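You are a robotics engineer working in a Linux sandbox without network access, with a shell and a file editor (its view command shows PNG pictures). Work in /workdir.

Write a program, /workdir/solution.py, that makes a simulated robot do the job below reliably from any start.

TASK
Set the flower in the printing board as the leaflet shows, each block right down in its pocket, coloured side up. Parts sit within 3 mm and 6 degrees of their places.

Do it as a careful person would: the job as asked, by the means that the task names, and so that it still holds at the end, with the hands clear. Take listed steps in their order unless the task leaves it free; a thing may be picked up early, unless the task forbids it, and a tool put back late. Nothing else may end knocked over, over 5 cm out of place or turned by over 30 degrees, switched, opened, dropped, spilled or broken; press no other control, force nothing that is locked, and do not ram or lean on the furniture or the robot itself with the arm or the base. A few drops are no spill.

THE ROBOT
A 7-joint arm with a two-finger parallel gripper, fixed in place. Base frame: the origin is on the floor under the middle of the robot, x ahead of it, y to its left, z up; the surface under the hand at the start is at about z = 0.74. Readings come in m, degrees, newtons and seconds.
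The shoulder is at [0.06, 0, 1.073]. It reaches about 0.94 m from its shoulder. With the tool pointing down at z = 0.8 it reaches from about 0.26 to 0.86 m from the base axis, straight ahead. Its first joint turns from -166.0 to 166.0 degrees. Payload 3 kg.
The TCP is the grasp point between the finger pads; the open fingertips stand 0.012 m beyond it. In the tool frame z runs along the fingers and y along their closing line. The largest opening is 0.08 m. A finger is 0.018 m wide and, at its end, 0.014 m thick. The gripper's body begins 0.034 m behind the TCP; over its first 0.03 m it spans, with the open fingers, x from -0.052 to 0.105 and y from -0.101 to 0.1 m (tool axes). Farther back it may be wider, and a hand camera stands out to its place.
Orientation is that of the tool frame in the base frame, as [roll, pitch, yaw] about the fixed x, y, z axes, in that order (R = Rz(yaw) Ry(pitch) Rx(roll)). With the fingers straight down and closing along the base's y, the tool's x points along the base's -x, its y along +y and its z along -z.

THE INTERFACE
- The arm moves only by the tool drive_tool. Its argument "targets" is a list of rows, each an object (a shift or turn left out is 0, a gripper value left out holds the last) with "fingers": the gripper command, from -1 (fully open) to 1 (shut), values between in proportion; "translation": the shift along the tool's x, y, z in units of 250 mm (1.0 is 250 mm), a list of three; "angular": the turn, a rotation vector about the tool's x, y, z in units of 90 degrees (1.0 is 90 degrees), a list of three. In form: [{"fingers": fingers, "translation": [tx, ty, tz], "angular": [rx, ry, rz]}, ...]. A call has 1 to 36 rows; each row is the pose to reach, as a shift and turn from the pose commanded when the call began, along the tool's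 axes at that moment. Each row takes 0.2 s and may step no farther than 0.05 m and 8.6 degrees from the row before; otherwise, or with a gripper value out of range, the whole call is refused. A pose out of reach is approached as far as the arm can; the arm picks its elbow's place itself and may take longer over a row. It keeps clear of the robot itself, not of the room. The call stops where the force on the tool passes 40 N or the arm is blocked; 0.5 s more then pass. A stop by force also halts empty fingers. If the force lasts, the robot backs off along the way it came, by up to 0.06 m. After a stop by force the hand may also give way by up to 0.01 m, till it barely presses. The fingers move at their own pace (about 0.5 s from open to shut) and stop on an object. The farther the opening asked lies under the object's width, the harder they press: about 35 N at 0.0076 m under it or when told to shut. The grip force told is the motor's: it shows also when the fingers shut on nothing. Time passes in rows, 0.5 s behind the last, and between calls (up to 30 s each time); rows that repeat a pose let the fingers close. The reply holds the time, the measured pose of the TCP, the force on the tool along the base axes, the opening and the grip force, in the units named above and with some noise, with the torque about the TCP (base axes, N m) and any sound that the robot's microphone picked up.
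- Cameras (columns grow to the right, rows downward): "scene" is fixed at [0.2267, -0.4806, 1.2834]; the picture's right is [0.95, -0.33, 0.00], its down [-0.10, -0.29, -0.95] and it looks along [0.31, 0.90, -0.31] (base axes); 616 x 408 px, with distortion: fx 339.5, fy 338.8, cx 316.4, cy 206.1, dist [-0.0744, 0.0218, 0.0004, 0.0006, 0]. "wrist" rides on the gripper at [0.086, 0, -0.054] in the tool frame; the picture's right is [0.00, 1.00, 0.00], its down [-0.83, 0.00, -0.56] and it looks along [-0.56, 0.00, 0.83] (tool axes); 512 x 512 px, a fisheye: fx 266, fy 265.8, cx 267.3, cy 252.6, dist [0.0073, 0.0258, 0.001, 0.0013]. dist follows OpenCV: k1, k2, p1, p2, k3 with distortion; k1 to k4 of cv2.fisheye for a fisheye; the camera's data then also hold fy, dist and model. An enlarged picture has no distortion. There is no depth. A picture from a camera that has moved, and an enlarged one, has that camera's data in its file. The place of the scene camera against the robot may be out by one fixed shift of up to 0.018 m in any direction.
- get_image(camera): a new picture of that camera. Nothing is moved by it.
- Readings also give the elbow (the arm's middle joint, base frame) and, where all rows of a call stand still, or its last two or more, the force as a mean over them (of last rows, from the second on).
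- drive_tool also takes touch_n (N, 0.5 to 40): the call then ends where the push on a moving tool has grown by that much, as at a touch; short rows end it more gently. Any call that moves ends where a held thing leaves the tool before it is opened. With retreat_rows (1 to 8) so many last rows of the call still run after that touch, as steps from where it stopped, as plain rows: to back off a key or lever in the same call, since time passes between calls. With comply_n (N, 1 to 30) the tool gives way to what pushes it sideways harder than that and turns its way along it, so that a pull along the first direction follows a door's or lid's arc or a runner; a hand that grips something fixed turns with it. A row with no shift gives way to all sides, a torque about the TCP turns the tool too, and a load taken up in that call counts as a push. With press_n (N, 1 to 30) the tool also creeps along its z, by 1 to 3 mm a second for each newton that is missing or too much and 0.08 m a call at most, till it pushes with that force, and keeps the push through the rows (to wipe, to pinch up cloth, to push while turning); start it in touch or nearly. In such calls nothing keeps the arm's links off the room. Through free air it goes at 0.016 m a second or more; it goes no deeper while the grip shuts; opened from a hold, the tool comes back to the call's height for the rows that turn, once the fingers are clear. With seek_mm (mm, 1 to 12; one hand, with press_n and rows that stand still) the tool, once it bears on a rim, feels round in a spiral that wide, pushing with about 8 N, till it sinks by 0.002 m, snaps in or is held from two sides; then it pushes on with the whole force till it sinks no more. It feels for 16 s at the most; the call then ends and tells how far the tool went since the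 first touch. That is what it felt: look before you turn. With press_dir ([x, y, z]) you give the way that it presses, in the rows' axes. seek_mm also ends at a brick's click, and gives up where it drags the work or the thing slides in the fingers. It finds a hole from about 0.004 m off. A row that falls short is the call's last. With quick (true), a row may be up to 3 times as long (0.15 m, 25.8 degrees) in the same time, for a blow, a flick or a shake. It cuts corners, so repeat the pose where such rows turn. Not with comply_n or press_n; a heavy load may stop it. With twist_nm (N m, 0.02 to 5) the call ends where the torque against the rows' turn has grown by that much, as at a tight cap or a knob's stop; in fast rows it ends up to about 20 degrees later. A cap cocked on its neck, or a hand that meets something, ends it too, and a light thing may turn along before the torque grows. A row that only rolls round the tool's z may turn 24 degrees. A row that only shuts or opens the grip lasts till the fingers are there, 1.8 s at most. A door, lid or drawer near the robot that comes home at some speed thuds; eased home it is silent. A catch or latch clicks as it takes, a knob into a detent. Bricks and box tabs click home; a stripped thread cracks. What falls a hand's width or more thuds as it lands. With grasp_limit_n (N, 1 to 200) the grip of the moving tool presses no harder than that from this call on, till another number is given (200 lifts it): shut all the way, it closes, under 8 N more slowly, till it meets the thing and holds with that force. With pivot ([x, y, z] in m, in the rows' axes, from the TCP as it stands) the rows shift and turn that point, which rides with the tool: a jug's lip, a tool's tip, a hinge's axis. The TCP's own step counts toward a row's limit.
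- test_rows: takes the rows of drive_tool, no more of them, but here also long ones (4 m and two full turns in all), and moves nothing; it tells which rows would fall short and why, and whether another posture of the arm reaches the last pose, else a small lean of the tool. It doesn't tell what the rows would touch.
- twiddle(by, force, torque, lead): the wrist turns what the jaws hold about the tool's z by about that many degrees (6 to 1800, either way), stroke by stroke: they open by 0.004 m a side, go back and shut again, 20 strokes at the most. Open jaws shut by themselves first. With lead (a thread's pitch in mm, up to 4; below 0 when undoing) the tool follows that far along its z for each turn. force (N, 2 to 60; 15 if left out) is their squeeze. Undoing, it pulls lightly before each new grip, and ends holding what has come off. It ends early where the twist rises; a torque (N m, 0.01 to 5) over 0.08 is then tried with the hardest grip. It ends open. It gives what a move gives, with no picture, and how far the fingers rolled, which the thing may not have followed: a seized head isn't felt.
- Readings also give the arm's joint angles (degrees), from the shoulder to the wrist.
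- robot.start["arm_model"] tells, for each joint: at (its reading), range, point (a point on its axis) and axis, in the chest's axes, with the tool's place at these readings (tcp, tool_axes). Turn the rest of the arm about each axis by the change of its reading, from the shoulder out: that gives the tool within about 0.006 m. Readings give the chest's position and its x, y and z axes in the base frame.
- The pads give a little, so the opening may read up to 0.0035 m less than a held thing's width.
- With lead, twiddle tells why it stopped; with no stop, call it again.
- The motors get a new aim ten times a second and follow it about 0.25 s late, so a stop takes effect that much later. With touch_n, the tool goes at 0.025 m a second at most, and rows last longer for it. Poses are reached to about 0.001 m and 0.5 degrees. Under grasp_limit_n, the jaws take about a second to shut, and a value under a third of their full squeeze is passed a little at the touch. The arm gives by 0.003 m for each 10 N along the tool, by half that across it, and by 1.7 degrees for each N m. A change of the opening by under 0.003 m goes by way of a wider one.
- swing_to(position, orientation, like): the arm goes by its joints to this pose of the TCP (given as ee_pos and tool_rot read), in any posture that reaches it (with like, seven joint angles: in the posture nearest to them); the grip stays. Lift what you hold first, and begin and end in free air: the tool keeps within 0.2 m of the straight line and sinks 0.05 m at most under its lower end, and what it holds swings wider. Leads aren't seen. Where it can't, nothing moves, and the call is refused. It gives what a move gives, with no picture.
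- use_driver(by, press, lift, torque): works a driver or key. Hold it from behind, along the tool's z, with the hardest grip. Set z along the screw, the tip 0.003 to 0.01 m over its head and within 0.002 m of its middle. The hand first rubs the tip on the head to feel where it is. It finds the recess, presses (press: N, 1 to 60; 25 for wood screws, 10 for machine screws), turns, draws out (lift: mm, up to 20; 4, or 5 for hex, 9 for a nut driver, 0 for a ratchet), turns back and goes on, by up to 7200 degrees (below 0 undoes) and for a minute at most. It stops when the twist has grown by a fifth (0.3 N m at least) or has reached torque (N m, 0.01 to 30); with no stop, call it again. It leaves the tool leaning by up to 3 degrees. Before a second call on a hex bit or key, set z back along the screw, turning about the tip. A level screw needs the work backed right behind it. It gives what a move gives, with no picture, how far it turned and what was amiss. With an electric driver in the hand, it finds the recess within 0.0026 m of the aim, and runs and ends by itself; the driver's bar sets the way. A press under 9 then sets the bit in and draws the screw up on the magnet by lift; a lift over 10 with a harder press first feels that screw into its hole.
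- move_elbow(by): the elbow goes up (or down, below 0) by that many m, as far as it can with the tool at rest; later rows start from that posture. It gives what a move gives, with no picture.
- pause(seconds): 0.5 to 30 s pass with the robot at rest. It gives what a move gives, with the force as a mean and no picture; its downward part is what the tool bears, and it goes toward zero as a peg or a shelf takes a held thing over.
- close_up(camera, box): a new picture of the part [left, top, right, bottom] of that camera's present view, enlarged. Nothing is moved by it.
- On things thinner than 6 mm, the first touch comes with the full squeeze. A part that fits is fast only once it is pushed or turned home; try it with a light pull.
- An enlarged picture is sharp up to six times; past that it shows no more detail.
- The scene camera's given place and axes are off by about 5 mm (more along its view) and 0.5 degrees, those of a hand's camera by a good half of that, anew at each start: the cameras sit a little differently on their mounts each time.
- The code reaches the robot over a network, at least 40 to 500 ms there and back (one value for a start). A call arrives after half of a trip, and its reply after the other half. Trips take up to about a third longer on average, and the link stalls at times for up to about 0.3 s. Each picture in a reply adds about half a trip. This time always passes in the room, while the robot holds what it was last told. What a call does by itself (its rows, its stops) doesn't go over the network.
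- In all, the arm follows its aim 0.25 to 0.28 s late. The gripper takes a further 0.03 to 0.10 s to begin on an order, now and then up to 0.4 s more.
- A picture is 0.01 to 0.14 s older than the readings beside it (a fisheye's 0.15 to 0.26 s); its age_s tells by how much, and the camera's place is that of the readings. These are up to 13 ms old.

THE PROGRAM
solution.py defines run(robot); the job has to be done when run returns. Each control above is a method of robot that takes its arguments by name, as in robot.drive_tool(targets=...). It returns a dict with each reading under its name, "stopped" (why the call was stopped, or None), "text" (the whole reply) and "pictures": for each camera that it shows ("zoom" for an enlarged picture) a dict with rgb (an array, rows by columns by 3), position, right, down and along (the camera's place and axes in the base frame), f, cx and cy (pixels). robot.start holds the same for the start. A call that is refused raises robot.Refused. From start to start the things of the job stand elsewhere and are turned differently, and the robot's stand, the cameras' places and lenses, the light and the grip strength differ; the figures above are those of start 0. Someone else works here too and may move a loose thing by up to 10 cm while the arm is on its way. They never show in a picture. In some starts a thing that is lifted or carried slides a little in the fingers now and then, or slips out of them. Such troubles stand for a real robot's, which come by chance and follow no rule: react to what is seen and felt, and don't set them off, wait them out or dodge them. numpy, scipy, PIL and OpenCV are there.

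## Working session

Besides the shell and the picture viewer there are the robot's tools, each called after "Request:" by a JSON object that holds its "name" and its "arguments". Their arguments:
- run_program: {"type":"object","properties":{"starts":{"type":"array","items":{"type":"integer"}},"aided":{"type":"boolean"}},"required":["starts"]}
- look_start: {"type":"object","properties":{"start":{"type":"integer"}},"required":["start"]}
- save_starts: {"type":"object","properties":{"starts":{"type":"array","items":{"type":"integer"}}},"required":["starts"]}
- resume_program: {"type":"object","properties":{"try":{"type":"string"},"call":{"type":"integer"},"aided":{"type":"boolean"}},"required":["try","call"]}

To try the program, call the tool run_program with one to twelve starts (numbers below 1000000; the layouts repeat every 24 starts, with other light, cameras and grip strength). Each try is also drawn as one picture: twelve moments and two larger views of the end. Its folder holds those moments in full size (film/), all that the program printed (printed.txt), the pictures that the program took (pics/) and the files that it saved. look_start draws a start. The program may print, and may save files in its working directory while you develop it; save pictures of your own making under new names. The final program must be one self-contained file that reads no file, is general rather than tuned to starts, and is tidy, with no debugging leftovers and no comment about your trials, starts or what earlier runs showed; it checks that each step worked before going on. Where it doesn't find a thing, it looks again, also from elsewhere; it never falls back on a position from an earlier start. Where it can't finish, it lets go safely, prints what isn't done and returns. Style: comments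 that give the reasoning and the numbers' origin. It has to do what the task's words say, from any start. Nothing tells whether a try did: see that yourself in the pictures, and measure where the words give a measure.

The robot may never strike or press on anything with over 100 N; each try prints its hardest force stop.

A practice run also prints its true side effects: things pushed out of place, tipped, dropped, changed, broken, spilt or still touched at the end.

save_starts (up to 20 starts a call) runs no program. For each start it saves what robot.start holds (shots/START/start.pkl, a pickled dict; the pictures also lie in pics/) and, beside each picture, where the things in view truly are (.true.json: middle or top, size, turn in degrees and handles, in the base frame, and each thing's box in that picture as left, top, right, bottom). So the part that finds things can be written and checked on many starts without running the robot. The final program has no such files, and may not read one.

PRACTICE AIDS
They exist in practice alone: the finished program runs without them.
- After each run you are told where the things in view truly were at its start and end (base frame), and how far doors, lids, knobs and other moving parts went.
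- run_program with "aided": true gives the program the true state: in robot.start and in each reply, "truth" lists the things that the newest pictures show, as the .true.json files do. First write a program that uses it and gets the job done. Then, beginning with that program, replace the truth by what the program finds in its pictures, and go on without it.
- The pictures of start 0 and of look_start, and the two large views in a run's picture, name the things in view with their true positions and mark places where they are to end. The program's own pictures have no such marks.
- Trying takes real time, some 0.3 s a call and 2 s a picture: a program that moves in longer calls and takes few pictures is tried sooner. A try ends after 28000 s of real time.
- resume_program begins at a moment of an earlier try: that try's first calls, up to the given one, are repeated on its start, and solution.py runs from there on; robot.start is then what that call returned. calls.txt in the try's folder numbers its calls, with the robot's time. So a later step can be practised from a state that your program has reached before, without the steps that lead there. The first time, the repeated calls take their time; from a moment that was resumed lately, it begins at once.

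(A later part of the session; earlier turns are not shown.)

```bash
cd /workdir && cat src/40_board.py src/50_blocks.py src/60_arm.py
```

```text
# ---------------------------------------------------------------------- the board and leaflet

def search_board(view):
    """Match the board's pattern on the picture as seen from above: (correlation, pose)."""
    cell, half = 3 * MM, 58                              # 58 cells span half its diagonal

    def detail(image):                                   # so that the pockets count most
        return cv2.GaussianBlur(image, (0, 0), 1.2) - cv2.GaussianBlur(image, (0, 0), 6)

    xs, ys = np.arange(-0.3, 1.1, cell), np.arange(-1.1, 1.1, cell)      # all within reach
    plan = view.sample(at_height(np.dstack(np.meshgrid(xs, ys)), TABLE_Z + BOARD_THICKNESS))
    warmth = (plan[..., 0] - plan[..., 2]) / (plan[..., 0] + 12)         # the table 0, petals 0.75
    wood = detail(plan[..., 1] * np.float32(np.interp(warmth, (0.05, 0.2, 0.55, 0.7), (0, 1, 1, 0))))
    wood[::2] += 2                                       # a blank area has no defined correlation

    def match(yaw):
        pattern = np.zeros((2 * half + 1, 2 * half + 1), np.float32)
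        outlines = [(BOARD_CORNERS, 1)] + [(carried(pose, shape.rim), 0) for shape, pose in RIMS]
        for outline, value in outlines:
            cells = carried(turn(z=yaw), outline - BOARD_MIDDLE)[:, :2] / cell + half
            cv2.fillPoly(pattern, [np.int32(np.round(cells))], value)
        scores = cv2.matchTemplate(wood, detail(pattern), cv2.TM_CCOEFF_NORMED)
        _, score, _, (column, row) = cv2.minMaxLoc(scores)
        middle = shift(xs[column + half], ys[row + half], TABLE_Z + BOARD_THICKNESS)
        return score, yaw, middle @ turn(z=yaw) @ shift(*-BOARD_MIDDLE)

    _, rough, _ = max(match(yaw) for yaw in range(0, 360, 6))
    score, _, pose = max(match(yaw) for yaw in range(rough - 4, rough + 5))
    return score, pose


def calibrate(views, board):
    """Fit the board's pose and the hand camera's mounting error to the pockets' rims.

    Views from several headings tell a shifted camera from a shifted board; leaning ones do the
    same for the height.  Gives the board, the mount and the share of the rims that agree.
    """
    rims = np.vstack([carried(pose, shape.rim) for shape, pose in RIMS])
    tangents = np.vstack([shape.tangents @ pose[:3, :3].T for shape, pose in RIMS])

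    def darker_inside(inner, outer):
        return np.clip(4 * (outer.sum(2) / (inner.sum(2) + 10) - 1), 0, 1)

    def poses(x):                                        # x is in mm and degrees
        return board @ shift(*MM * x[:3]) @ turn(z=x[3]), shift(*MM * x[4:7]) @ turn(*x[7:])

    def misses(x):
        moved, mount = poses(x)
        return np.concatenate([(carried(inv(view.given @ mount) @ moved, points) * planes).sum(1)
                               for view, points, planes in seen]) / MM

    x = np.zeros(10)
    spread = np.array([30, 30, 5, 10, 3, 3, 3, 0.3, 0.3, 0.3])           # the errors to expect
    for reach in (8 * MM, 4 * MM, 2 * MM, 1 * MM):
        moved, mount = poses(x)
        along = tangents @ moved[:3, :3].T
        seen = []
        for view in views:
            view.mount = mount
            found, planes = find_edges(view, carried(moved, rims), along,
                                       np.cross(along, (0, 0, 1)), reach, darker_inside)
            seen.append((view, rims[found], planes @ view.pose[:3, :3]))
        x = least_squares(lambda x: np.r_[misses(x), 0.2 * x / spread], x, loss="soft_l1",
                          f_scale=0.1 * reach / MM).x
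    return (*poses(x), (abs(misses(x)) < 0.4).sum() / (len(rims) * len(views)))


def search_leaflet(view, board):
    """Match the leaflet's brown drawings on white, behind the board: (correlation, pose)."""
    places = lattice(np.arange(-0.205, 0.21, 0.01), np.arange(0.005, 0.27, 0.01))
    outlines = np.float32(LEAFLET_DRAWINGS)
    depth = [max(cv2.pointPolygonTest(o, tuple(p), True) for o in outlines) for p in places]
    pattern = np.clip(depth, -4 * MM, 4 * MM)
    pattern = unit(pattern - pattern.mean())
    warmth = np.clip((view.rgb[..., 0] - view.rgb[..., 2]) / (view.rgb[..., 0] + 12), 0, 0.25)
    points = on_card(places)

    def pose(x, y, yaw):
        return board @ shift(x, y, -BOARD_THICKNESS) @ turn(z=yaw)

    best, steps, span = np.array([0.2, 0.0, 0.0]), np.array([0.016, 0.02, 4.0]), range(-7, 8)
    for blur in (4, 2, 1, 1, 1):                         # from coarse to fine
        tries = best + steps * lattice(span, span, span)
        seen = view.sample(carried(np.array([pose(*t) for t in tries]), points),
                           cv2.GaussianBlur(warmth, (0, 0), blur))
        scores = unit(seen - seen.mean(1, keepdims=True)) @ pattern
        best, steps, span = tries[scores.argmax()], steps / 2, range(-3, 4)
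    return scores.max(), pose(*best)


def read_petals(view, leaflet):
    """The six petals' kinds in the drawing "from above", or None if it isn't clear."""
    masks = view.colour_masks()
    angles = np.radians(PETAL_ANGLES)
    petals = DRAWN_FLOWER + DRAWN_PETAL_RADIUS * np.c_[-np.sin(angles), np.cos(angles)]
    patches = carried(leaflet, on_card(petals[:, None] + MM * lattice(range(-6, 7), range(-6, 7))))
    yellow, orange = (view.sample(patches, np.float32(masks[colour])).mean(1)
                      for colour in ("yellow", "orange"))
    if abs(yellow - orange).min() < 0.1 or (yellow > orange).sum() != YELLOW.count:
        return None
    return [YELLOW if more else ORANGE for more in yellow > orange]


# -------------------------------------------------------------------------------- the blocks

class Block:
    def __init__(self, kind, pose, inspected=False):
        self.kind, self.pose = kind, pose
        self.inspected = inspected                       # from several sides, so it may lie any way

    @property
    def points(self):
        return carried(self.pose, self.kind.shape.hull)

    @property
    def middle(self):
        return carried(self.pose, self.kind.shape.middle)


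def seated(pose, pocket):
    """Within the 3 mm allowed, and with no end on the rim.  The pocket's walls see to the yaw."""
    highest = carried(pose, pocket.kind.shape.hull)[:, 2].max()
    return apart(pose, pocket.pose) < 3 * MM and highest < pocket.pose[2, 3] + POCKET_DEPTH / 2


def cap_mask(view, shape, pose):
    """Where a block's paint should show; seen from below, its foot hides a part."""
    mask = view.outline(carried(pose, np.vstack(shape.cap)))
    if carried(inv(pose), view.eye)[2] < -CAP_HEIGHT:
        mask &= ~view.outline(carried(pose, np.vstack(shape.foot)))
    return mask


def cap_border(shape, eye):
    """The border of the paint as seen from eye, in the block's frame: points, tangents and
    outward directions.  An edge is on it where just one of its painted faces is in sight."""
    up = np.array([0.0, 0.0, 1.0])
    faces = (up, shape.normals + up, shape.normals)                      # top, bevel, wall
    visible = [((eye - ring) * face).sum(1) > 0 for ring, face in zip(shape.cap, faces)]
    chosen = np.concatenate([visible[0] != visible[1], visible[1] != visible[2], visible[2]])
    lower = np.sign(eye[2] + CAP_HEIGHT) * shape.normals - up
    return (np.vstack(shape.cap)[chosen], np.vstack([shape.tangents] * 3)[chosen],
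            np.vstack([faces[1], faces[1], lower])[chosen])


# Which of a pose's six numbers may change.  A cap's outline tells its roll poorly, so that is
# left alone where the flat pads or a flat support hold it.
LEVEL, NO_ROLL, FREE = [0, 1, 5], [0, 1, 2, 4, 5], [0, 1, 2, 3, 4, 5]


def fit_block(views, kind, pose, free, reaches):
    """Draw a block's model onto the border of its paint, searching less far (mm) each round.
    Gives the pose and the share of the border that then lies on an edge."""
    def leaving_paint(inner, outer):                     # gloss and shade may dull the paint
        inside = 0.7 * paints(inner)[kind.colour] + 0.3 * paints(inner, lenient=True)[kind.colour]
        return inside * ~paints(outer)[kind.colour]

    if kind.shape is DISC:                               # its turn doesn't show
        free = [axis for axis in free if axis != 5]
    pixel = np.mean([apart(view.pose, pose) / view.focal[0] for view in views]) / MM
    for reach in np.maximum(reaches, 2.5 * pixel):       # no finer than the pictures' blur
        slopes, misses, total = [], [], 0
        for view in views:
            eye, axes = carried(inv(pose), view.eye), pose[:3, :3]
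            points, tangents, outward = cap_border(kind.shape, eye)
            if len(points) < 10:
                continue
            found, planes = find_edges(view, carried(pose, points), tangents @ axes.T,
                                       outward @ axes.T, reach * MM, leaving_paint, tint)
            planes, total = planes @ axes, total + len(points)
            slopes.append(np.c_[planes, np.radians(np.cross(points[found], planes)) / MM][:, free])
            misses.append(((points[found] - eye) * planes).sum(1) / MM)
        if sum(map(len, misses)) < 20:
            return pose, 0.0
        slopes, misses, change = np.vstack(slopes), np.concatenate(misses), np.zeros(6)
        for scale in reach * np.array([1, 0.5, 0.25, 0.15, 0.15]):       # outliers count ever less
            weighted = slopes.T / (1 + ((misses + slopes @ change[free]) / scale) ** 2)
            change[free] = -np.linalg.solve(weighted @ slopes + 0.01 * reach ** 2 * np.eye(len(free)),
                                            weighted @ misses)
        pose = pose @ shift(*MM * change[:3]) @ turn(*change[3:])
    return pose, (abs(misses + slopes @ change[free]) < 0.6 * reach).sum() / total


def search_pose(sights, shape, guess, spread):
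    """The pose whose painted faces cover most of the paint and least else.

    sights: views, each with an image that is 1 on the paint, -1 off it and 0 where it is hidden.
    Poses are scattered round the guess (spread: three mm, three degrees), and round the best of
    them again, ever more narrowly.
    """
    random = np.random.default_rng(0)
    sights = [(view, cv2.GaussianBlur(np.float32(image), (0, 0), 1.5)) for view, image in sights]
    poses, count = guess[None], 2400
    for stage in range(9):
        steps, scatter = np.tile(np.eye(4), (count, 1, 1)), random.normal(0, spread, (count, 6))
        steps[:, :3, 3] = MM * scatter[:, :3]
        steps[:, :3, :3] = Rotation.from_rotvec(scatter[:, 3:], degrees=True).as_matrix()
        poses = np.concatenate([poses, np.resize(poses, steps.shape) @ steps])
        points, areas = carried(poses, shape.skin), shape.areas @ poses[:, :3, :3].swapaxes(1, 2)
        scores = sum((np.maximum((areas * unit(view.eye - points)).sum(2), 0)
                      * view.sample(points, image)).sum(1) / norm(view.eye - poses[:, :3, 3], axis=1) ** 2
                     for view, image in sights)
        poses = poses[np.argsort(-scores)[:120 // (stage + 1)]]
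        spread = 0.7 * np.minimum(spread, (4, 4, 4, 18, 18, 18))
    return poses[0]


def patches(view, colour, mask, z):
    """The mask's patches that could be of a block: (patch, its middle if it is at height z).

    A cap shows 200 to 2500 square mm of paint.  A block that is upside down shows less, but over
    1000 of bare wood, with a convex outline that tells it from the table's worn spots.
    """
    least, convex = (600, 0.9) if colour == "wood" else (120, 0)
    mask = cv2.morphologyEx(np.uint8(mask), cv2.MORPH_CLOSE, np.ones((3, 3)))
    mask = cv2.morphologyEx(mask, cv2.MORPH_OPEN, np.ones((3, 3)))
    for contour in cv2.findContours(mask, cv2.RETR_EXTERNAL, cv2.CHAIN_APPROX_NONE)[0]:
        patch = cv2.drawContours(np.zeros_like(mask), [contour], 0, 1, -1).astype(bool)
        outline = np.float32(view.on_level(contour, z)[:, :2] / MM)
        area, x, y = (cv2.moments(outline)[name] for name in ("m00", "m10", "m01"))
        solid = mask[patch].mean() > 0.6 and area > convex * cv2.contourArea(cv2.convexHull(outline))
        if patch.sum() > 40 and least < area < 6000 and solid:
            yield patch, np.array([x / area * MM, y / area * MM, z])


def upright_block(view, colour, patch, middle):
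    """The upright block that explains a patch of paint with its top at middle, or None."""
    def overlap(kind, pose):
        mask = cap_mask(view, kind.shape, pose)
        return (mask & patch).sum() / (mask | patch).sum()

    # The patch holds the cap's near wall too, so its middle lies half way down the cap.
    sight = middle - view.eye
    place = shift(*(middle - sight * CAP_HEIGHT / 2 / sight[2])[:2], middle[2])
    tries = [(kind, place @ turn(z=yaw) @ shift(-kind.shape.middle[0]))
             for kind in KINDS if kind.colour == colour
             for yaw in range(0, 360 // len(kind.shape.fitting_turns), 12)]
    kind, rough = max(tries, key=lambda t: overlap(*t))
    if overlap(kind, rough) < 0.45:
        return None
    pose, agreed = max((fit_block([view], kind, rough @ turn(z=yaw), LEVEL, (5, 3, 2, 1.5))
                        for yaw in (0, 180)), key=lambda fit: fit[1])
    return Block(kind, pose) if agreed > 0.75 and overlap(kind, pose) > 0.6 else None


def lying_block(sights, kind, place, levels):
    """The block that lies near a place in any pose, by several views, and how well it fits.
    levels are the heights of what it may lie flat on."""
    span = np.arange(-0.04, 0.041, 0.004)
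    cube = place + lattice(span, span, span)
    paint = [view.sample(cube[None], cv2.GaussianBlur(np.float32(image > 0), (0, 0), 20))[0]
             for view, image in sights]
    x, y, z = cube[np.prod(np.add(paint, 0.05), 0).argmax()]             # where all views see paint
    # Upside down it shows just a narrow band, which a search of all poses would miss.
    guesses = ([(shift(x, y, z) @ turn(x=side), (6, 6, 6, 90, 90, 90)) for side in (0, 180)]
               + [(shift(x, y, level) @ turn(x=180), (12, 12, 1, 2, 2, 120)) for level in levels])
    views = [view for view, _ in sights]
    found = [fit_block(views, kind, search_pose(sights, kind.shape, *guess), FREE, (3, 2, 1.5, 1))
             for guess in guesses]
    pose, agreed = max(found, key=lambda fit: fit[1])
    print("   lying", kind.name, pose[:3, 3] / MM, pose[2, :3], [round(float(f[1]), 2) for f in found])  #DBG
    # Take it to stand upright where that fits about as well.
    upright, share = fit_block(views, kind, levelled(pose), NO_ROLL, (3, 1.5, 1))
    print("   upright", upright[2, 3], round(share, 2))  #DBG
    if share > agreed - 0.08 and abs(levels + BLOCK_HEIGHT - upright[2, 3]).min() < 2.5 * MM:
        pose = upright
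    elif kind.shape is DISC:                             # let its x be level, as the others' is
        pose = pose @ turn(z=np.degrees(np.arctan2(-pose[2, 0], pose[2, 1])))
    block = Block(kind, pose, inspected=True)
    return block, agreed * (block.middle[2] > levels.min())


# ----------------------------------------------------------------------------------- the arm

DOWN = turn(y=180)           # fingers down, the hand camera looking along x
WIDEST = 0.08
FINGERTIP = 12 * MM          # beyond the TCP
# Points of the tool's frame, after its given sizes: one finger's end, from its pad outward; and
# the body with the camera.
FINGER = MM * lattice(np.linspace(-9, 9, 5), np.linspace(0, 14, 4), (12, 0))
HAND = MM * np.vstack([lattice((-35, 0, 35), np.linspace(-101, 101, 13), (-34, -100)),
                       lattice((-52, 50, 70, 90, 108), (-24, -8, 8, 24), (-34, -70))])


def heading_of(tool):
    return np.degrees(np.arctan2(-tool[..., 0, 1], tool[..., 1, 1]))


def wrapped(angle):
    """An angle of the hand against the arm, in the turn that is centred on the last joint's range."""
    return (angle + 135) % 360 - 135


class Arm:
    """Drives the tool to poses of the base frame and tells which poses suit the arm."""

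    def __init__(self, robot):
        self.robot, self.reading = robot, robot.start
        self.aim = self.pose                             # the commanded pose, which rows start from
        self.failures = []                               # poses in which a step came to nothing
        model = robot.start["arm_model"]
        shoulder, elbow, wrist = (np.array(model["point"][joint]) for joint in (0, 3, 4))
        self.shoulder = shoulder + robot.start["chest position"]
        self.upper, self.fore = norm(elbow - shoulder), norm(wrist - elbow)
        self.crank = np.arccos(unit(wrist - elbow) @ model["axis"][4])
        self.hand = (model["tcp"] - wrist) @ model["axis"][6]
        self.offset = norm(np.cross(model["tcp"] - wrist, model["axis"][6]))

    @property
    def pose(self):
        pose = shift(*self.reading["ee_pos"])
        pose[:3, :3] = Rotation.from_euler("xyz", self.reading["tool_rot"], degrees=True).as_matrix()
        return pose

    @property
    def gap(self):
        return self.reading["finger_gap"]

    def bearing(self, pose):
        x, y = pose[:2, 3] - self.shoulder[:2]
        return float(np.degrees(np.arctan2(y, x)))

    def strain(self, tools):
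        """For a stack of tool poses: 0 where the arm is at ease; growing toward its full stretch,
        the last joint's stops and a straight wrist; infinite beyond.  The elbow is taken to be up."""
        axis = tools[:, :3, 2]
        neck = wrist = tools[:, :3, 3] - self.hand * axis - self.shoulder
        out = unit(neck * (1, 1, 0))
        for _ in range(4):                               # the wrist's offset follows the forearm
            span = np.minimum(norm(wrist, axis=1), self.upper + self.fore - 1e-4)
            slope = (np.arccos((self.fore ** 2 + span ** 2 - self.upper ** 2) / (2 * self.fore * span))
                     - np.arcsin(unit(wrist)[:, 2]) + self.crank)[:, None]
            forearm = out * np.cos(slope) - (0, 0, 1) * np.sin(slope)
            side = forearm + 0.15 * out                  # the elbow gives way where the two line up
            side = unit(side - axis * (side * axis).sum(1, keepdims=True))
            side *= np.sign((side * out).sum(1, keepdims=True))
            wrist = neck - self.offset * side
        spare = self.upper + self.fore - norm(wrist, axis=1)
        x, y = np.einsum("nik,ni->kn", tools[:, :3, :2], side)
        to_stop = 164 - abs(wrapped(np.degrees(np.arctan2(-y, -x))) - 45)
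        bend = np.degrees(np.arctan2(-axis[:, 2], (axis * out).sum(1)) - slope[:, 0])
        cost = (np.maximum([(0.04 - spare) / 0.02, (30 - to_stop) / 15, (12 - bend) / 10], 0) ** 2).sum(0)
        for failure in self.failures:
            cost += 15 * (difference(tools, failure) < 0.5)
        return np.where((spare > 0.008) & (to_stop > 5) & (bend > -25), cost, np.inf)

    @property
    def holding(self):
        """The motor's force shows on nothing too; the narrowest block is 14 mm wide."""
        return self.gap > 6 * MM and self.reading["grip_force"] > 3

    def way(self, start, goal):
        """Rows' poses along a straight line, eased in and out.  The hand turns the way round
        that doesn't cross the last joint's stop."""
        headings, leans = [], []
        for tool in (start, goal):
            bearing = self.bearing(tool)
            headings.append(bearing + wrapped(heading_of(tool) - bearing))
            leans.append(rotation_vector(turn(z=-headings[-1]) @ tool @ DOWN))
        swing, lean, travel = headings[1] - headings[0], leans[1] - leans[0], (goal - start)[:3, 3]
        # A row may be 0.05 m and 8.6 degrees long; the first and last are half steps.
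        # A block is carried at half speed, so that it doesn't tumble far should it slip out.
        count = int(max(norm(travel) / (0.02 if self.holding else 0.04), np.hypot(swing, norm(lean)) / 7.2)) + 1
        parts = np.r_[(np.arange(count) + 0.5) / count, 1]
        return [shift(*start[:3, 3] + part * travel) @ turn(z=headings[0] + part * swing)
                @ turn(*leans[0] + part * lean) @ DOWN for part in parts]

    def drive(self, poses, gap=None, **options):
        """Run through poses, one a row.  Tells whether it got to the end."""
        for first in range(0, len(poses), 36):
            part = poses[first:first + 36]
            rows = [{"translation": (step[:3, 3] / 0.25).tolist(),
                     "angular": (rotation_vector(step) / 90).tolist()}
                    for step in inv(self.aim) @ part]
            if gap is not None:
                rows[0]["fingers"] = float(np.clip(1 - 2 * gap / WIDEST, -1, 1))
            self.reading = self.robot.drive_tool(targets=rows, **options)
            if self.reading["stopped"] and "as was asked" not in self.reading["stopped"]: print("   STOP", self.reading["clock"], self.reading["stopped"], self.reading["ee_pos"], self.reading["joint angles"])  #DBG
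            if self.reading["stopped"]:                  # the command has moved to the tool
                self.aim = self.pose
                return False
            self.aim = part[-1]
        return True

    def move(self, goal, gap=None):
        return self.drive(self.way(self.aim, goal), gap)

    def feel(self, goal, touch_n, step=5 * MM):
        """Go straight toward goal till something is touched.  Tells whether the way was free."""
        angle = norm(rotation_vector(inv(self.aim) @ goal))
        count = int(max(apart(self.aim, goal) / step, angle / 4)) + 1
        return self.drive([between(self.aim, goal, (row + 1) / count) for row in range(count)],
                          touch_n=touch_n)

    def ease(self, goal):
        """Feel the way to a pose in free air.  After a stop the commanded pose isn't known exactly.
        So slow a move misses it by 1 mm at most, so a larger miss is our own and is taken out."""
        free = self.feel(goal, touch_n=4, step=4 * MM)
        part = np.interp(apart(self.aim, self.pose), (MM, 3 * MM), (0.4, 0.95))
        self.aim = between(self.aim, self.pose, part)
        return free

    def press(self, poses, force, **options):
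        """Run through poses while bearing straight down."""
        self.drive(poses, press_n=force, press_dir=(-self.aim[2, :3]).tolist(), **options)
        self.aim = self.pose

    def rise(self, height):
        return self.move(shift(z=height) @ self.aim)

    def untangle(self):
        """Along straight rows the elbow may drift aside, and the wrist or the shoulder flip over,
        till joints are caught at their stops.  If so, swing them back, high over the table."""
        _, _, swivel, _, roll, _, _ = self.reading["joint angles"]
        if self.holding or (abs(swivel) < 45 and abs(roll) < 90):
            return
        print("   UNTANGLE", self.reading["clock"], self.reading["joint angles"])  #DBG
        bearing = self.bearing(self.aim)
        rest = shift(*self.shoulder[:2], TABLE_Z + 0.27) @ turn(z=bearing) @ shift(0.56) @ DOWN
        self.move(shift(*(rest - self.aim)[:3, 3] * (0.3, 0.3, 0.6)) @ self.aim)
        self.move(rest)
        with contextlib.suppress(self.robot.Refused):    # then go on as it is
            self.reading = self.robot.swing_to(position=rest[:3, 3].tolist(),
                                               orientation=[180, 0, bearing % 360 - 180],
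                                               like=[bearing, 10, 0, 120, 0, 50, 0])
        print("   ->", self.reading["joint angles"], (self.pose - rest)[:3, 3] / MM, rotation_vector(inv(rest) @ self.pose))  #DBG
        self.aim = self.pose

    def set_gap(self, gap):
        self.drive([self.aim] * 2, gap)

    def settle(self):
        """Pictures are up to 0.26 s older than their readings, so let the arm come to rest."""
        self.reading = self.robot.pause(seconds=1.3)
        if apart(self.aim, self.pose) > 6 * MM:          # more than any move misses its aim by
            self.aim = self.pose
```

```bash
cd /workdir && cat src/70_plan.py; cat src/90_run.py
```

```text
# ---------------------------------------------------------------------------------- planning

HOVER = 0.05                 # from so far before a grip, the block is in mid picture
RELEASE = 6 * MM             # the fingers open by this much to let go among set blocks
SETTLING = 24 * MM           # and by this much where a block may tip as it is let go
DETOUR = 5                   # a second grip is worth a pitch of 27 degrees, in the plans' costs

# The tool in the block's frame as it takes hold, and once the pads have squared the block up.
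Grip = namedtuple("Grip", "taking holding width gap cost")
Plan = namedtuple("Plan", "cost block grip target pocket", defaults=[None] * 4)


@functools.cache
def grips(shape, square, side=0):
    """Ways to take a block; side is the angle by which it has rolled over.

    A square grip, fit for a pocket, is across the widest part, and 12 mm deep as 15 mm stand out.
    It may pitch about the closing line, which gains reach at no loss of hold.  To set a block
    aside, the grip may also be skewed, rolled, shallow, by its ends or near an end of the stalk.
    """
    yaws, pitches, rolls, spots = [0], range(-15, 26, 5), [0], [(0, 0)]
    if not square:
        yaws, pitches, rolls = [0, 15, -15, 30, -30], range(-40, 31, 10), range(-20, 21, 10)
        if shape is DISC or abs(side) != 90:             # on its side, a block's tip lies too low
            yaws.append(90)
        spots = lattice((0, -35 * MM, 35 * MM) if shape is BAR else [0], (0, 6 * MM))
    rounded = shape is DISC and abs(side) != 90          # and so square to any grip
    yaws = DISC.fitting_turns if rounded else yaws + [yaw + 180 for yaw in yaws]
    widest = shape.hull[shape.hull[:, 1] > shape.hull[:, 1].max() - 0.3 * MM, 0].mean()
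    found = []
    for yaw, (offset, shallow) in itertools.product(yaws, spots):
        frame = shift(widest + offset) @ turn(x=-side) @ turn(z=yaw)
        x, y, z = carried(inv(frame), shape.hull).T
        y = y[abs(x) < 10 * MM]                          # what lies between the 18 mm wide pads
        skew = 0 if rounded else abs((yaw + 90) % 180 - 90)
        depth = np.ptp(z) / 2 if abs(side) == skew == 90 else 6 * MM     # a wheel is held at its axle
        awkward = {0: 0, 15: 2, 30: 10, 90: 4}[skew] + abs(offset) / 0.02 + shallow / MM
        for pitch, roll in itertools.product(pitches, rolls):
            contact = shift(0, (y.max() + y.min()) / 2, z.max() - depth + shallow + abs(pitch) / 12 * MM)
            taking, holding = (frame @ contact @ turn(y=-pitch) @ turn(x=r) @ DOWN @ shift(z=-6 * MM)
                               for r in (roll, 0))
            if rounded:
                holding = turn(x=-side) @ turn(z=90) @ inv(frame) @ holding
            cost = (pitch / 12) ** 2 + (roll / 4) ** 2 + awkward
            for room, tightness in ((8 * MM, 0), (5 * MM, 0.3), (2.5 * MM, 1.5)):
                gap = np.ptp(y) + 2 * room + abs(roll) * 0.2 * MM
                if gap <= WIDEST:
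                    found.append(Grip(taking, holding, np.ptp(y), gap, cost + tightness))
    return found


class Obstacles:
    """A map of heights: the table, the board, blocks, and the leaflet with a margin of 12 mm."""
    CELL, HALF = 2 * MM, 700

    def __init__(self, board, leaflet, blocks):
        table = board[2, 3] - BOARD_THICKNESS
        self.heights = np.full((2 * self.HALF, 2 * self.HALF), table, np.float32)
        self.add(carried(board, BOARD_CORNERS))
        for block in blocks:
            self.add(block.points)
        width, height = LEAFLET_SIZE
        for x, _, z in on_card(lattice([0], np.arange(0, height + 0.01, 0.005))):
            slab = lattice((x - 12 * MM, 0.25), np.array([-1, 1]) * (width / 2 + 12 * MM), [z])
            self.add(carried(leaflet, slab))

    def cells(self, points):
        return np.int32(np.clip(np.round(points[..., :2] / self.CELL) + self.HALF, 0, 2 * self.HALF - 1))

    def add(self, points):
        hull = cv2.convexHull(self.cells(points))
        left, top, width, height = cv2.boundingRect(hull)
        part = self.heights[top:top + height, left:left + width]
        body = cv2.fillConvexPoly(np.zeros_like(part), hull - (left, top), float(points[:, 2].max()))
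        np.maximum(part, body, out=part)

    def room(self, points):
        """How far each set of points keeps above everything."""
        cells = self.cells(points)
        return (points[..., 2] - self.heights[cells[..., 1], cells[..., 0]]).min(-1)

    def allow(self, tools, gaps):
        """Which of these tool poses are free, with the fingers so far open."""
        finger = FINGER + np.multiply.outer(np.broadcast_to(gaps, len(tools)), [(0, 0.5, 0)])
        fingers = np.concatenate([finger, finger * (1, -1, 1)], 1)
        return (self.room(carried(tools, fingers)) > MM) & (self.room(carried(tools, HAND)) > 5 * MM)


class Planner:
    """Finds the easiest ways to move one block, toward these pockets, among the obstacles."""

    def __init__(self, arm, board, obstacles, block, pockets):
        self.arm, self.board, self.obstacles = arm, board, obstacles
        self.block, self.shape, self.pockets = block, block.kind.shape, pockets

    def effort(self, tools, gaps):
        return np.where(self.obstacles.allow(tools, gaps), self.arm.strain(tools), np.inf)

    def taking_costs(self, pose, choices):
        return (self.effort(pose @ [grip.taking for grip in choices], [grip.gap for grip in choices])
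                + [grip.cost for grip in choices])

    def best(self):
        _, y, z = self.block.pose[2, :3]
        side = 90 * round(np.degrees(np.arctan2(y, z)) / 90)
        plans = [self.direct(self.block.pose)]
        if plans[0].cost > DETOUR:
            plans += [self.detour(grips(self.shape, False), *self.free_places()), self.dragging()]
        if side:
            plans.append(self.detour(grips(self.shape, False, side), *self.tipping_places(side)))
        return min(plans, key=lambda plan: plan.cost)

    def direct(self, pose):
        """Straight from this pose to a pocket."""
        choices, aim = grips(self.shape, square=True), self.arm.aim
        taking = pose @ [grip.taking for grip in choices]
        # Small costs for travel and turning make the choice stay put as the hand comes near.
        costs = (self.taking_costs(pose, choices) + 2 * norm(taking[:, :2, 3] - aim[:2, 3], axis=1)
                 + 0.15 * norm(taking[:, :3, :3] - aim[:3, :3], axis=(1, 2)))
        best = Plan(np.inf)
        for pocket, angle in itertools.product(self.pockets, self.shape.fitting_turns):
            target = pocket.pose @ turn(z=angle)
            setting = target @ [grip.holding for grip in choices]
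            total = (costs + self.effort(setting, [grip.width + RELEASE for grip in choices])
                     + 0.1 * norm(taking[:, :3, :3] - setting[:, :3, :3], axis=(1, 2)))
            if total.min() < best.cost:
                best = Plan(total.min(), self.block, choices[total.argmin()], target, pocket)
        return best

    def detour(self, choices, targets, onward):
        """With one of these grips to one of these poses, which have the onward costs."""
        costs = self.taking_costs(self.block.pose, choices)
        for index in np.argsort(costs)[:min(100, np.isfinite(costs).sum())]:
            plan = self.parking(choices[index], targets, onward)
            if np.isfinite(plan.cost):
                return plan._replace(cost=costs[index] + DETOUR + plan.cost)
        return Plan(np.inf)

    def parking(self, grip, targets, onward):
        total = self.effort(targets @ grip.holding, min(grip.width + SETTLING, WIDEST)) + onward
        return Plan(total.min(), self.block, grip, targets[total.argmin()])

    def dragging(self):
        """Where no grip fits, the shut fingers bear on the block and draw it 0.04 m toward more
        room and easier reach.  This is told by a grip of no width."""
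        block = self.block
        options = lattice(range(0, 360, 15), range(-50, 31, 10))
        top = shift(*block.middle[:2], block.points[:, 2].max())
        tools = np.array([top @ shift(z=9 * MM) @ turn(z=heading) @ turn(y=-lean) @ DOWN @ shift(z=-FINGERTIP)
                          for heading, lean in options])
        costs = self.effort(tools, 0) + (abs(options[:, 1]) / 20 - 1) ** 2   # a leaning edge bites
        steps = np.array([0.04 * turn(z=angle)[:3, 0] for angle in range(0, 360, 15)])
        places = block.middle + steps
        blocked = self.obstacles.room(block.points + steps[:, None] / 2) < -4 * MM
        step = steps[np.argmin(blocked + self.crowding(places, 0.05)
                               + 3 * np.maximum(norm(places - self.arm.shoulder, axis=1), 0.85))]
        grip = Grip(inv(block.pose) @ tools[costs.argmin()], None, 0, WIDEST, 0)
        return Plan(costs.min() + 10 * DETOUR, block, grip, shift(*step) @ block.pose)

    def crowding(self, places, reach):
        """The share of the table that is taken within reach of each place."""
        around = lattice(*[np.linspace(-reach, reach, 25)] * 2, [0])
        cells = self.obstacles.cells(places[:, None] + around @ self.board[:3, :3].T)
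        return (self.obstacles.heights[cells[..., 1], cells[..., 0]] > self.board[2, 3] - 0.015).mean(1)

    def free_places(self):
        """Upright poses on bare table beside the board, and what it costs to go on from each."""
        places = lattice(np.arange(-0.2, 0.01, 0.02), np.r_[-0.4:-0.17:0.02, 0.18:0.41:0.02])
        places = carried(self.board, at_height(places, BLOCK_HEIGHT - BOARD_THICKNESS))
        reach = norm(places[:, :2] - self.arm.shoulder[:2], axis=1)
        costs = (30 * self.crowding(places, 0.06) + abs(reach - 0.6)     # room for the open fingers
                 + 0.3 * norm(places - self.block.middle, axis=1))
        targets = np.array([shift(*place) @ turn(z=yaw)
                            for place in places[np.argsort(costs)[:2]] for yaw in range(0, 360, 30)])
        return targets, [min(self.direct(target).cost, 20) + 0.1 * norm(target - self.block.pose)
                         for target in targets]

    def tipping_places(self, side):
        """The hand is too wide to stand a block up that has rolled over.  But laid foot outward
        along the board's edge, it tips down the step by a quarter turn.  Leaning and far out
        already, it gathers too little spin to roll on.  Near a corner, an end of it then sticks
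        out for the next grip.  Gives these poses, and costs for a crowded landing."""
        # Upside down, the disc would only lean on the step, unless it is past its balance at 59.
        lean, poses = 65 if self.shape is DISC and abs(side) == 180 else 25, []
        for yaw in (0, 180):
            lying = turn(z=yaw) @ turn(x=side) @ shift(*-self.shape.middle)
            if lying[1, 2] < 0.5:                        # y is outward
                _, inner, lowest = carried(lying, self.shape.hull).min(0)
                lying = turn(x=-lean) @ shift(0, -0.72 * inner, -lowest) @ lying
                sunk = -BOARD_THICKNESS - carried(lying, self.shape.hull)[:, 2].min()
                poses.append(shift(z=max(sunk, 0)) @ lying)
        edges = []
        for x, y, _ in BOARD_CORNERS[[0, 3]]:                            # those away from the leaflet
            edges += [shift(x + 12 * MM, y) @ turn(z=180 * (y < 0)),
                      shift(x, y - 12 * MM * np.sign(y)) @ turn(z=90)]
        edges = self.board @ edges
        costs = DETOUR + 100 * self.crowding((edges @ shift(y=0.056))[:, :3, 3], 0.052)
        return np.vstack([edges @ pose for pose in poses]), np.tile(costs, len(poses))


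def run(robot):
    np.set_printoptions(precision=2, suppress=True, linewidth=200)  #DBG
    job = Job(robot)
    try:
        job.work()
    except (GiveUp, robot.Refused) as trouble:
        job.break_off(trouble)
    print(" " * 2600 + ".")  #DBG
```

```bash
cd /workdir && sed -n 1,260p src/80_job.py
```

```text
# ----------------------------------------------------------------------------------- the job

# Places over the board's frame from which set blocks are checked: x, y, z, heading, lean.
CHECK_OUTLOOKS = ((-0.09, -0.09, 0.16, 0, 12), (-0.09, 0.09, 0.16, 0, 12))


class Job:
    def __init__(self, robot):
        self.robot, self.arm = robot, Arm(robot)
        self.mount, self.cast = np.eye(4), None          # of the hand camera
        self.wide = View(robot.start["pictures"]["wrist"])
        self.camera = inv(self.arm.pose) @ self.wide.given
        self.board = self.leaflet = None
        self.pockets = []                                # each as the block that is to sit in it
        self.filled = []                                 # the pockets that are seen to be
        self.loose = []                                  # all other blocks, as last seen

    @property
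    def table(self):
        return self.board[2, 3] - BOARD_THICKNESS

    def empty_pockets(self, kind):
        return [pocket for pocket in self.pockets if pocket.kind is kind and pocket not in self.filled]

    def missing(self):
        """The kinds of which a block's place isn't known."""
        known = [block.kind for block in self.filled + self.loose]
        return [kind for kind in KINDS if known.count(kind) < kind.count]

    def obstacles(self, without=None):
        blocks = [block for block in self.filled + self.loose if block is not without]
        return Obstacles(self.board, self.leaflet, blocks)

    def planner(self, block, pockets):
        return Planner(self.arm, self.board, self.obstacles(without=block), block, pockets)

    # Moving about

    def travel(self, goal, gap=None):
        """Go to a pose over the table: straight, or else by way of places that are higher and
        farther from the leaflet, where the arm is also less stretched."""
        arm, obstacles = self.arm, self.obstacles()
        arm.untangle()
        routes = []
        for back, up in ((0, 0), (0.07, 0), (0.14, 0), (0.07, 0.03), (0.14, 0.06)):
            aside = shift(*-back * self.board[:2, 0], up)
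            stops = [arm.aim, aside @ arm.aim, aside @ goal, goal] if back else [arm.aim, goal]
            route = [pose for leg in zip(stops, stops[1:]) for pose in arm.way(*leg)]
            tools = np.array(route)
            routes.append(((~obstacles.allow(tools, max(arm.gap, gap or 0))).sum(),
                           np.isinf(arm.strain(tools)).sum(), len(routes), route))
            if routes[-1][:2] == (0, 0):
                break
        if len(routes) > 1: print("   routes", [r[:3] for r in routes])  #DBG
        return arm.drive(min(routes)[-1], gap)

    def outlook(self, x, y, z, heading, lean):
        """A tool pose over the board's frame, drawn toward the robot till it is in easy reach."""
        tool = self.board @ shift(x, y, z) @ turn(z=heading) @ turn(y=-lean) @ DOWN
        inward = unit(self.arm.shoulder[:2] - tool[:2, 3])
        steps = np.arange(0, 0.2, 0.01)
        tools = np.array([shift(*inward * step) @ tool for step in steps])
        return tools[np.argmin(self.arm.strain(tools) + 10 * steps)]

    # Looking

    def picture(self):
        self.arm.settle()
        return View(self.robot.get_image(camera="wrist")["pictures"]["wrist"], self.mount, self.cast)

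    def close_up(self, points, margin=0.1):
        """An enlarged picture of the hand camera that holds these points."""
        self.arm.settle()
        self.wide.given, self.wide.mount = self.arm.pose @ self.camera, self.mount
        pixels = self.wide.pixels(points)
        half = min((0.5 + margin) * np.ptp(pixels, axis=0).max(), 0.38 * self.wide.size.min())
        middle = np.clip((pixels.min(0) + pixels.max(0)) / 2, half, self.wide.size - 1 - half)
        box = [int(side) for side in (*middle - half, *middle + half)]
        reply = self.robot.close_up(camera="wrist", box=box)
        d = (np.array(reply["pictures"]["zoom"]["position"]) - self.wide.given[:3, 3]) / MM; print("   drift", d, np.subtract(reply.get("joint angles", 0), self.arm.reading["joint angles"]) if "joint angles" in reply else "", reply["pictures"]["zoom"].get("age_s"))  #DBG
        return View(reply["pictures"]["zoom"], self.mount, self.cast)

    def board_guesses(self):
        """Where the board may be: by the first pictures, then by new ones from along the table."""
        found = [search_board(View(picture)) for picture in self.robot.start["pictures"].values()]
        for bearing in (0, 35, 70, 0, -35, -70, None):
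            yield from (pose for score, pose in sorted(found, key=lambda f: -f[0]) if score > 0.4)
            if bearing is not None:
                self.arm.move(turn(z=bearing) @ shift(0.5, 0, TABLE_Z + 0.28) @ DOWN)
                found = [search_board(self.picture()), search_board(self.scene_view())]

    def scene_view(self):
        return View(self.robot.get_image(camera="scene")["pictures"]["scene"])

    def find_board(self):
        """Confirm a guess from above, higher than the leaflet's top."""
        for guess in self.board_guesses():
            x, y = carried(guess, BOARD_MIDDLE)[:2] - self.arm.shoulder[:2]
            self.arm.move(shift(*self.arm.shoulder[:2]) @ turn(z=np.degrees(np.arctan2(y, x)))
                          @ shift(np.clip(np.hypot(x, y) - 0.04, 0.4, 0.68), 0, TABLE_Z + 0.29)
                          @ turn(y=-8) @ DOWN, WIDEST)
            view = self.picture()
            score, self.board = search_board(view)
            print("board", round(score, 2), self.board[:3, 3], yaw_of(self.board))  #DBG
            if score > 0.6:                              # about 0.85 if it is the board
                self.cast = view.cast
                return view
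        raise GiveUp("the board wasn't found")

    def find_leaflet(self, view):
        score, pose = search_leaflet(view, self.board)
        print("leaflet", round(score, 2), (inv(self.board) @ pose)[:2, 3], yaw_of(inv(self.board) @ pose))  #DBG
        if score > 0.5:                                  # about 0.7 with a finger in the way
            self.leaflet = pose
        return score > 0.5

    def read_leaflet(self, view):
        """The kinds of the six petals, from the leaflet's drawing of the finished board."""
        for sideways in (0.0, 0.08, -0.08, 0.0):
            if self.find_leaflet(view) or self.find_leaflet(self.scene_view()):
                flower = carried(self.leaflet, on_card(DRAWN_FLOWER + lattice(*[(-0.05, 0.05)] * 2)))
                sideways += carried(inv(self.board), flower.mean(0))[1]
            self.arm.move(self.outlook(-0.06, sideways, 0.2, 0, 18))
            view = self.picture()
            if self.find_leaflet(view):
                flower = carried(self.leaflet, on_card(DRAWN_FLOWER + lattice(*[(-0.05, 0.05)] * 2)))
                petals = read_petals(self.close_up(flower), self.leaflet)
                if petals:
                    return petals
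        raise GiveUp("the leaflet couldn't be read")

    def measure_board(self):
        """Calibrate on the board from three headings and several leans.  The hand stands so that
        all pockets are in the picture and none behind a finger."""
        views = []
        for higher in (0.0, 0.03):
            for x, y, z, heading, lean in ((0.06, 0, 0.16, 0, -18), (-0.05, -0.01, 0.15, -90, 0),
                                           *CHECK_OUTLOOKS, (-0.05, 0.01, 0.15, 90, 0)):
                self.travel(self.outlook(x, y, z + higher, heading, lean))
                views.append(self.close_up(carried(self.board, BOARD_CORNERS), margin=-0.05))
            board, mount, agreed = calibrate(views, self.board)
            print("calibrated", board[:3, 3] / MM, yaw_of(board), mount[:3, 3] / MM, rotation_vector(mount), agreed)  #DBG
            if agreed > 0.6:
                self.board, self.mount = board, mount
                return
        raise GiveUp("the pockets couldn't be measured")

    def over_board(self, point):
        place = carried(inv(self.board), point)[:2]
        return bool((place > BOARD_CORNERS[0, :2]).all() and (place < BOARD_CORNERS[2, :2]).all())

    def worth_a_look(self, view, point):
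        """Not seen at a grazing angle (under 25 degrees), and not a drawing on the leaflet."""
        x, y, _ = carried(inv(self.leaflet), point)
        return unit(view.eye - point)[2] > 0.42 and (x < 0 or abs(y) > LEAFLET_SIZE[0] / 2)

    def in_sight(self, view, block):
        """In the picture, and in front of the fingertips."""
        to_tool = self.camera @ inv(view.given)
        eye, sight = carried(to_tool, view.eye), (block.points - view.eye) @ to_tool[:3, :3].T
        passing = eye[0] + sight[:, 0] * (FINGERTIP - eye[2]) / np.maximum(sight[:, 2], 1e-6)
        clear = view.shows(block.points) & (passing > 10 * MM)
        return clear.mean() > 0.8 and self.worth_a_look(view, block.middle)

    def unexplained(self, view, blocks):
        """The colours in a picture, less those of the board and these blocks, which may be 2 mm
        off.  Any block's shaded side may look brown."""
        def strike(colour, mask, pose):
            margin = round(2 * MM * view.focal[0] / apart(view.pose, pose))
            masks[colour] &= cv2.dilate(np.uint8(mask), np.ones([2 * margin + 1] * 2)) == 0

        masks = view.colour_masks()
        corners = np.vstack([BOARD_CORNERS, BOARD_CORNERS - (0, 0, BOARD_THICKNESS)])
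        strike("wood", view.outline(carried(self.board, corners)), self.board)
        for block in blocks:
            strike(block.kind.colour, cap_mask(view, block.kind.shape, block.pose), block.pose)
            for colour in ("wood", "brown"):
                strike(colour, view.outline(block.points), block.pose)
        return masks

    def strays(self, view, blocks):
        """Patches that these blocks don't explain: (colour, patch, middle)."""
        return [(colour, patch, middle) for colour, mask in self.unexplained(view, blocks).items()
                for patch, middle in patches(view, colour, mask, self.table + BLOCK_HEIGHT)
                if self.worth_a_look(view, middle)]

    def look(self, sought=None):
        """Bring the loose blocks up to date with a new picture.  Gives it and those seen in it.
        One that is partly hidden is kept as it was, unless it is the one sought."""
        view = self.picture()
        masks, seen = view.colour_masks(), []
        for block in [block for block in self.loose if block is sought or self.in_sight(view, block)]:
            pose, agreed = block.pose, 1
            if not block.inspected:
                pose, agreed = fit_block([view], block.kind, pose, LEVEL, (5, 3, 2, 1.5))
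            cap = cv2.erode(np.uint8(cap_mask(view, block.kind.shape, pose)), np.ones((5, 5))) > 0
            painted = (masks[block.kind.colour] & cap).sum() >= 0.4 * cap.sum()
            if painted and agreed > 0.7:
                block.pose = pose
                seen.append(block)
            elif block is sought or not painted:
                print("   gone", block.kind.name, block.pose[:3, 3] / MM, painted, round(agreed, 2))  #DBG
                self.loose.remove(block)
        others = [block for block in self.loose if block not in seen]
        known = self.filled + seen + [block for block in others if block.inspected]
        for colour, patch, middle in self.strays(view, known):
            if colour != "wood" and not self.over_board(middle):
                block = upright_block(view, colour, patch, middle)
                seen += [block] if block else []
        self.loose = seen + [old for old in others if all(norm(old.middle - new.middle) > 0.015 for new in seen)]
        return view, seen

    def inspect(self, place):
        """Look at a place from three sides for a missing block.  The views slant by about 45
        degrees, since one that is upside down shows paint only aside."""
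        options = lattice(range(0, 360, 20), (0, 15, -15, 30), (0.07, 0.11, 0.15), (-0.04, 0, 0.04, 0.08))
        tools = np.array([shift(*place) @ turn(z=heading) @ turn(y=-lean) @ shift(past, 0, height) @ DOWN
                          for heading, lean, height, past in options])
        sides = unit((tools @ self.camera)[:, :3, 3] - place)
        costs = (np.where(self.obstacles().allow(tools, WIDEST), self.arm.strain(tools), np.inf)
                 + abs(options) @ (0, 0.03, 10, 0) + 8 * abs(sides[:, 2] - 0.7))
        bodies = [block.points for block in self.filled + self.loose]
        if not self.over_board(place):
            bodies.append(carried(self.board, BOARD_CORNERS))
        if np.isinf(costs.min()):
            return
        sights = {kind: [] for kind in self.missing()}
        for _ in range(3):
            best = np.argmin(costs + 0.2 * norm(tools - self.arm.aim, axis=(1, 2)))
            costs += 6 * np.maximum(sides @ sides[best], 0) ** 4         # the next from elsewhere
            self.travel(tools[best], WIDEST)
            view = self.close_up(place + lattice(*[(-0.055, 0.055)] * 2, [0]), margin=0)
            masks = self.unexplained(view, self.filled + self.loose)
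            unpainted = np.where(sum(view.outline(body) for body in bodies), 0, -1)
            for kind in sights:
                sights[kind].append((view, np.where(masks[kind.colour], 1, unpainted)))
        levels = self.board[2, 3] - np.array([BOARD_THICKNESS, POCKET_DEPTH, 0])
        block, agreed = max((lying_block(sights[kind], kind, place, levels) for kind in sights),
                            key=lambda fit: fit[1])
        import pickle; pickle.dump(([(v.rgb.astype("uint8"), v.given, v.focal, v.middle, i.astype("int8")) for v, i in sights[block.kind]], [block.kind.name], place), open("inspect%d.pkl" % self.arm.reading["clock"], "wb"))  #DBG
        if agreed > 0.5:
            pockets = [pocket for pocket in self.empty_pockets(block.kind) if seated(block.pose, pocket)]
            self.filled += pockets
            self.loose += [] if pockets else [block]

    def examine(self, views):
        """Inspect what in these pictures could be a missing block: paint first, the largest first."""
        inspected = []
        while self.missing() and len(inspected) < 6:
            strays = [(colour, patch, middle) for view in views
                      for colour, patch, middle in self.strays(view, self.filled + self.loose)
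                      if any(colour in (kind.colour, "wood") for kind in self.missing())
                      and all(norm(middle - other) > 0.02 for other in inspected)]
            if not strays:
                break
            colour, _, middle = max(strays, key=lambda s: (s[0] != "wood", s[1].sum()))
            print("   inspect", colour, middle / MM)  #DBG
            inspected.append(middle)
            self.inspect(middle)
```

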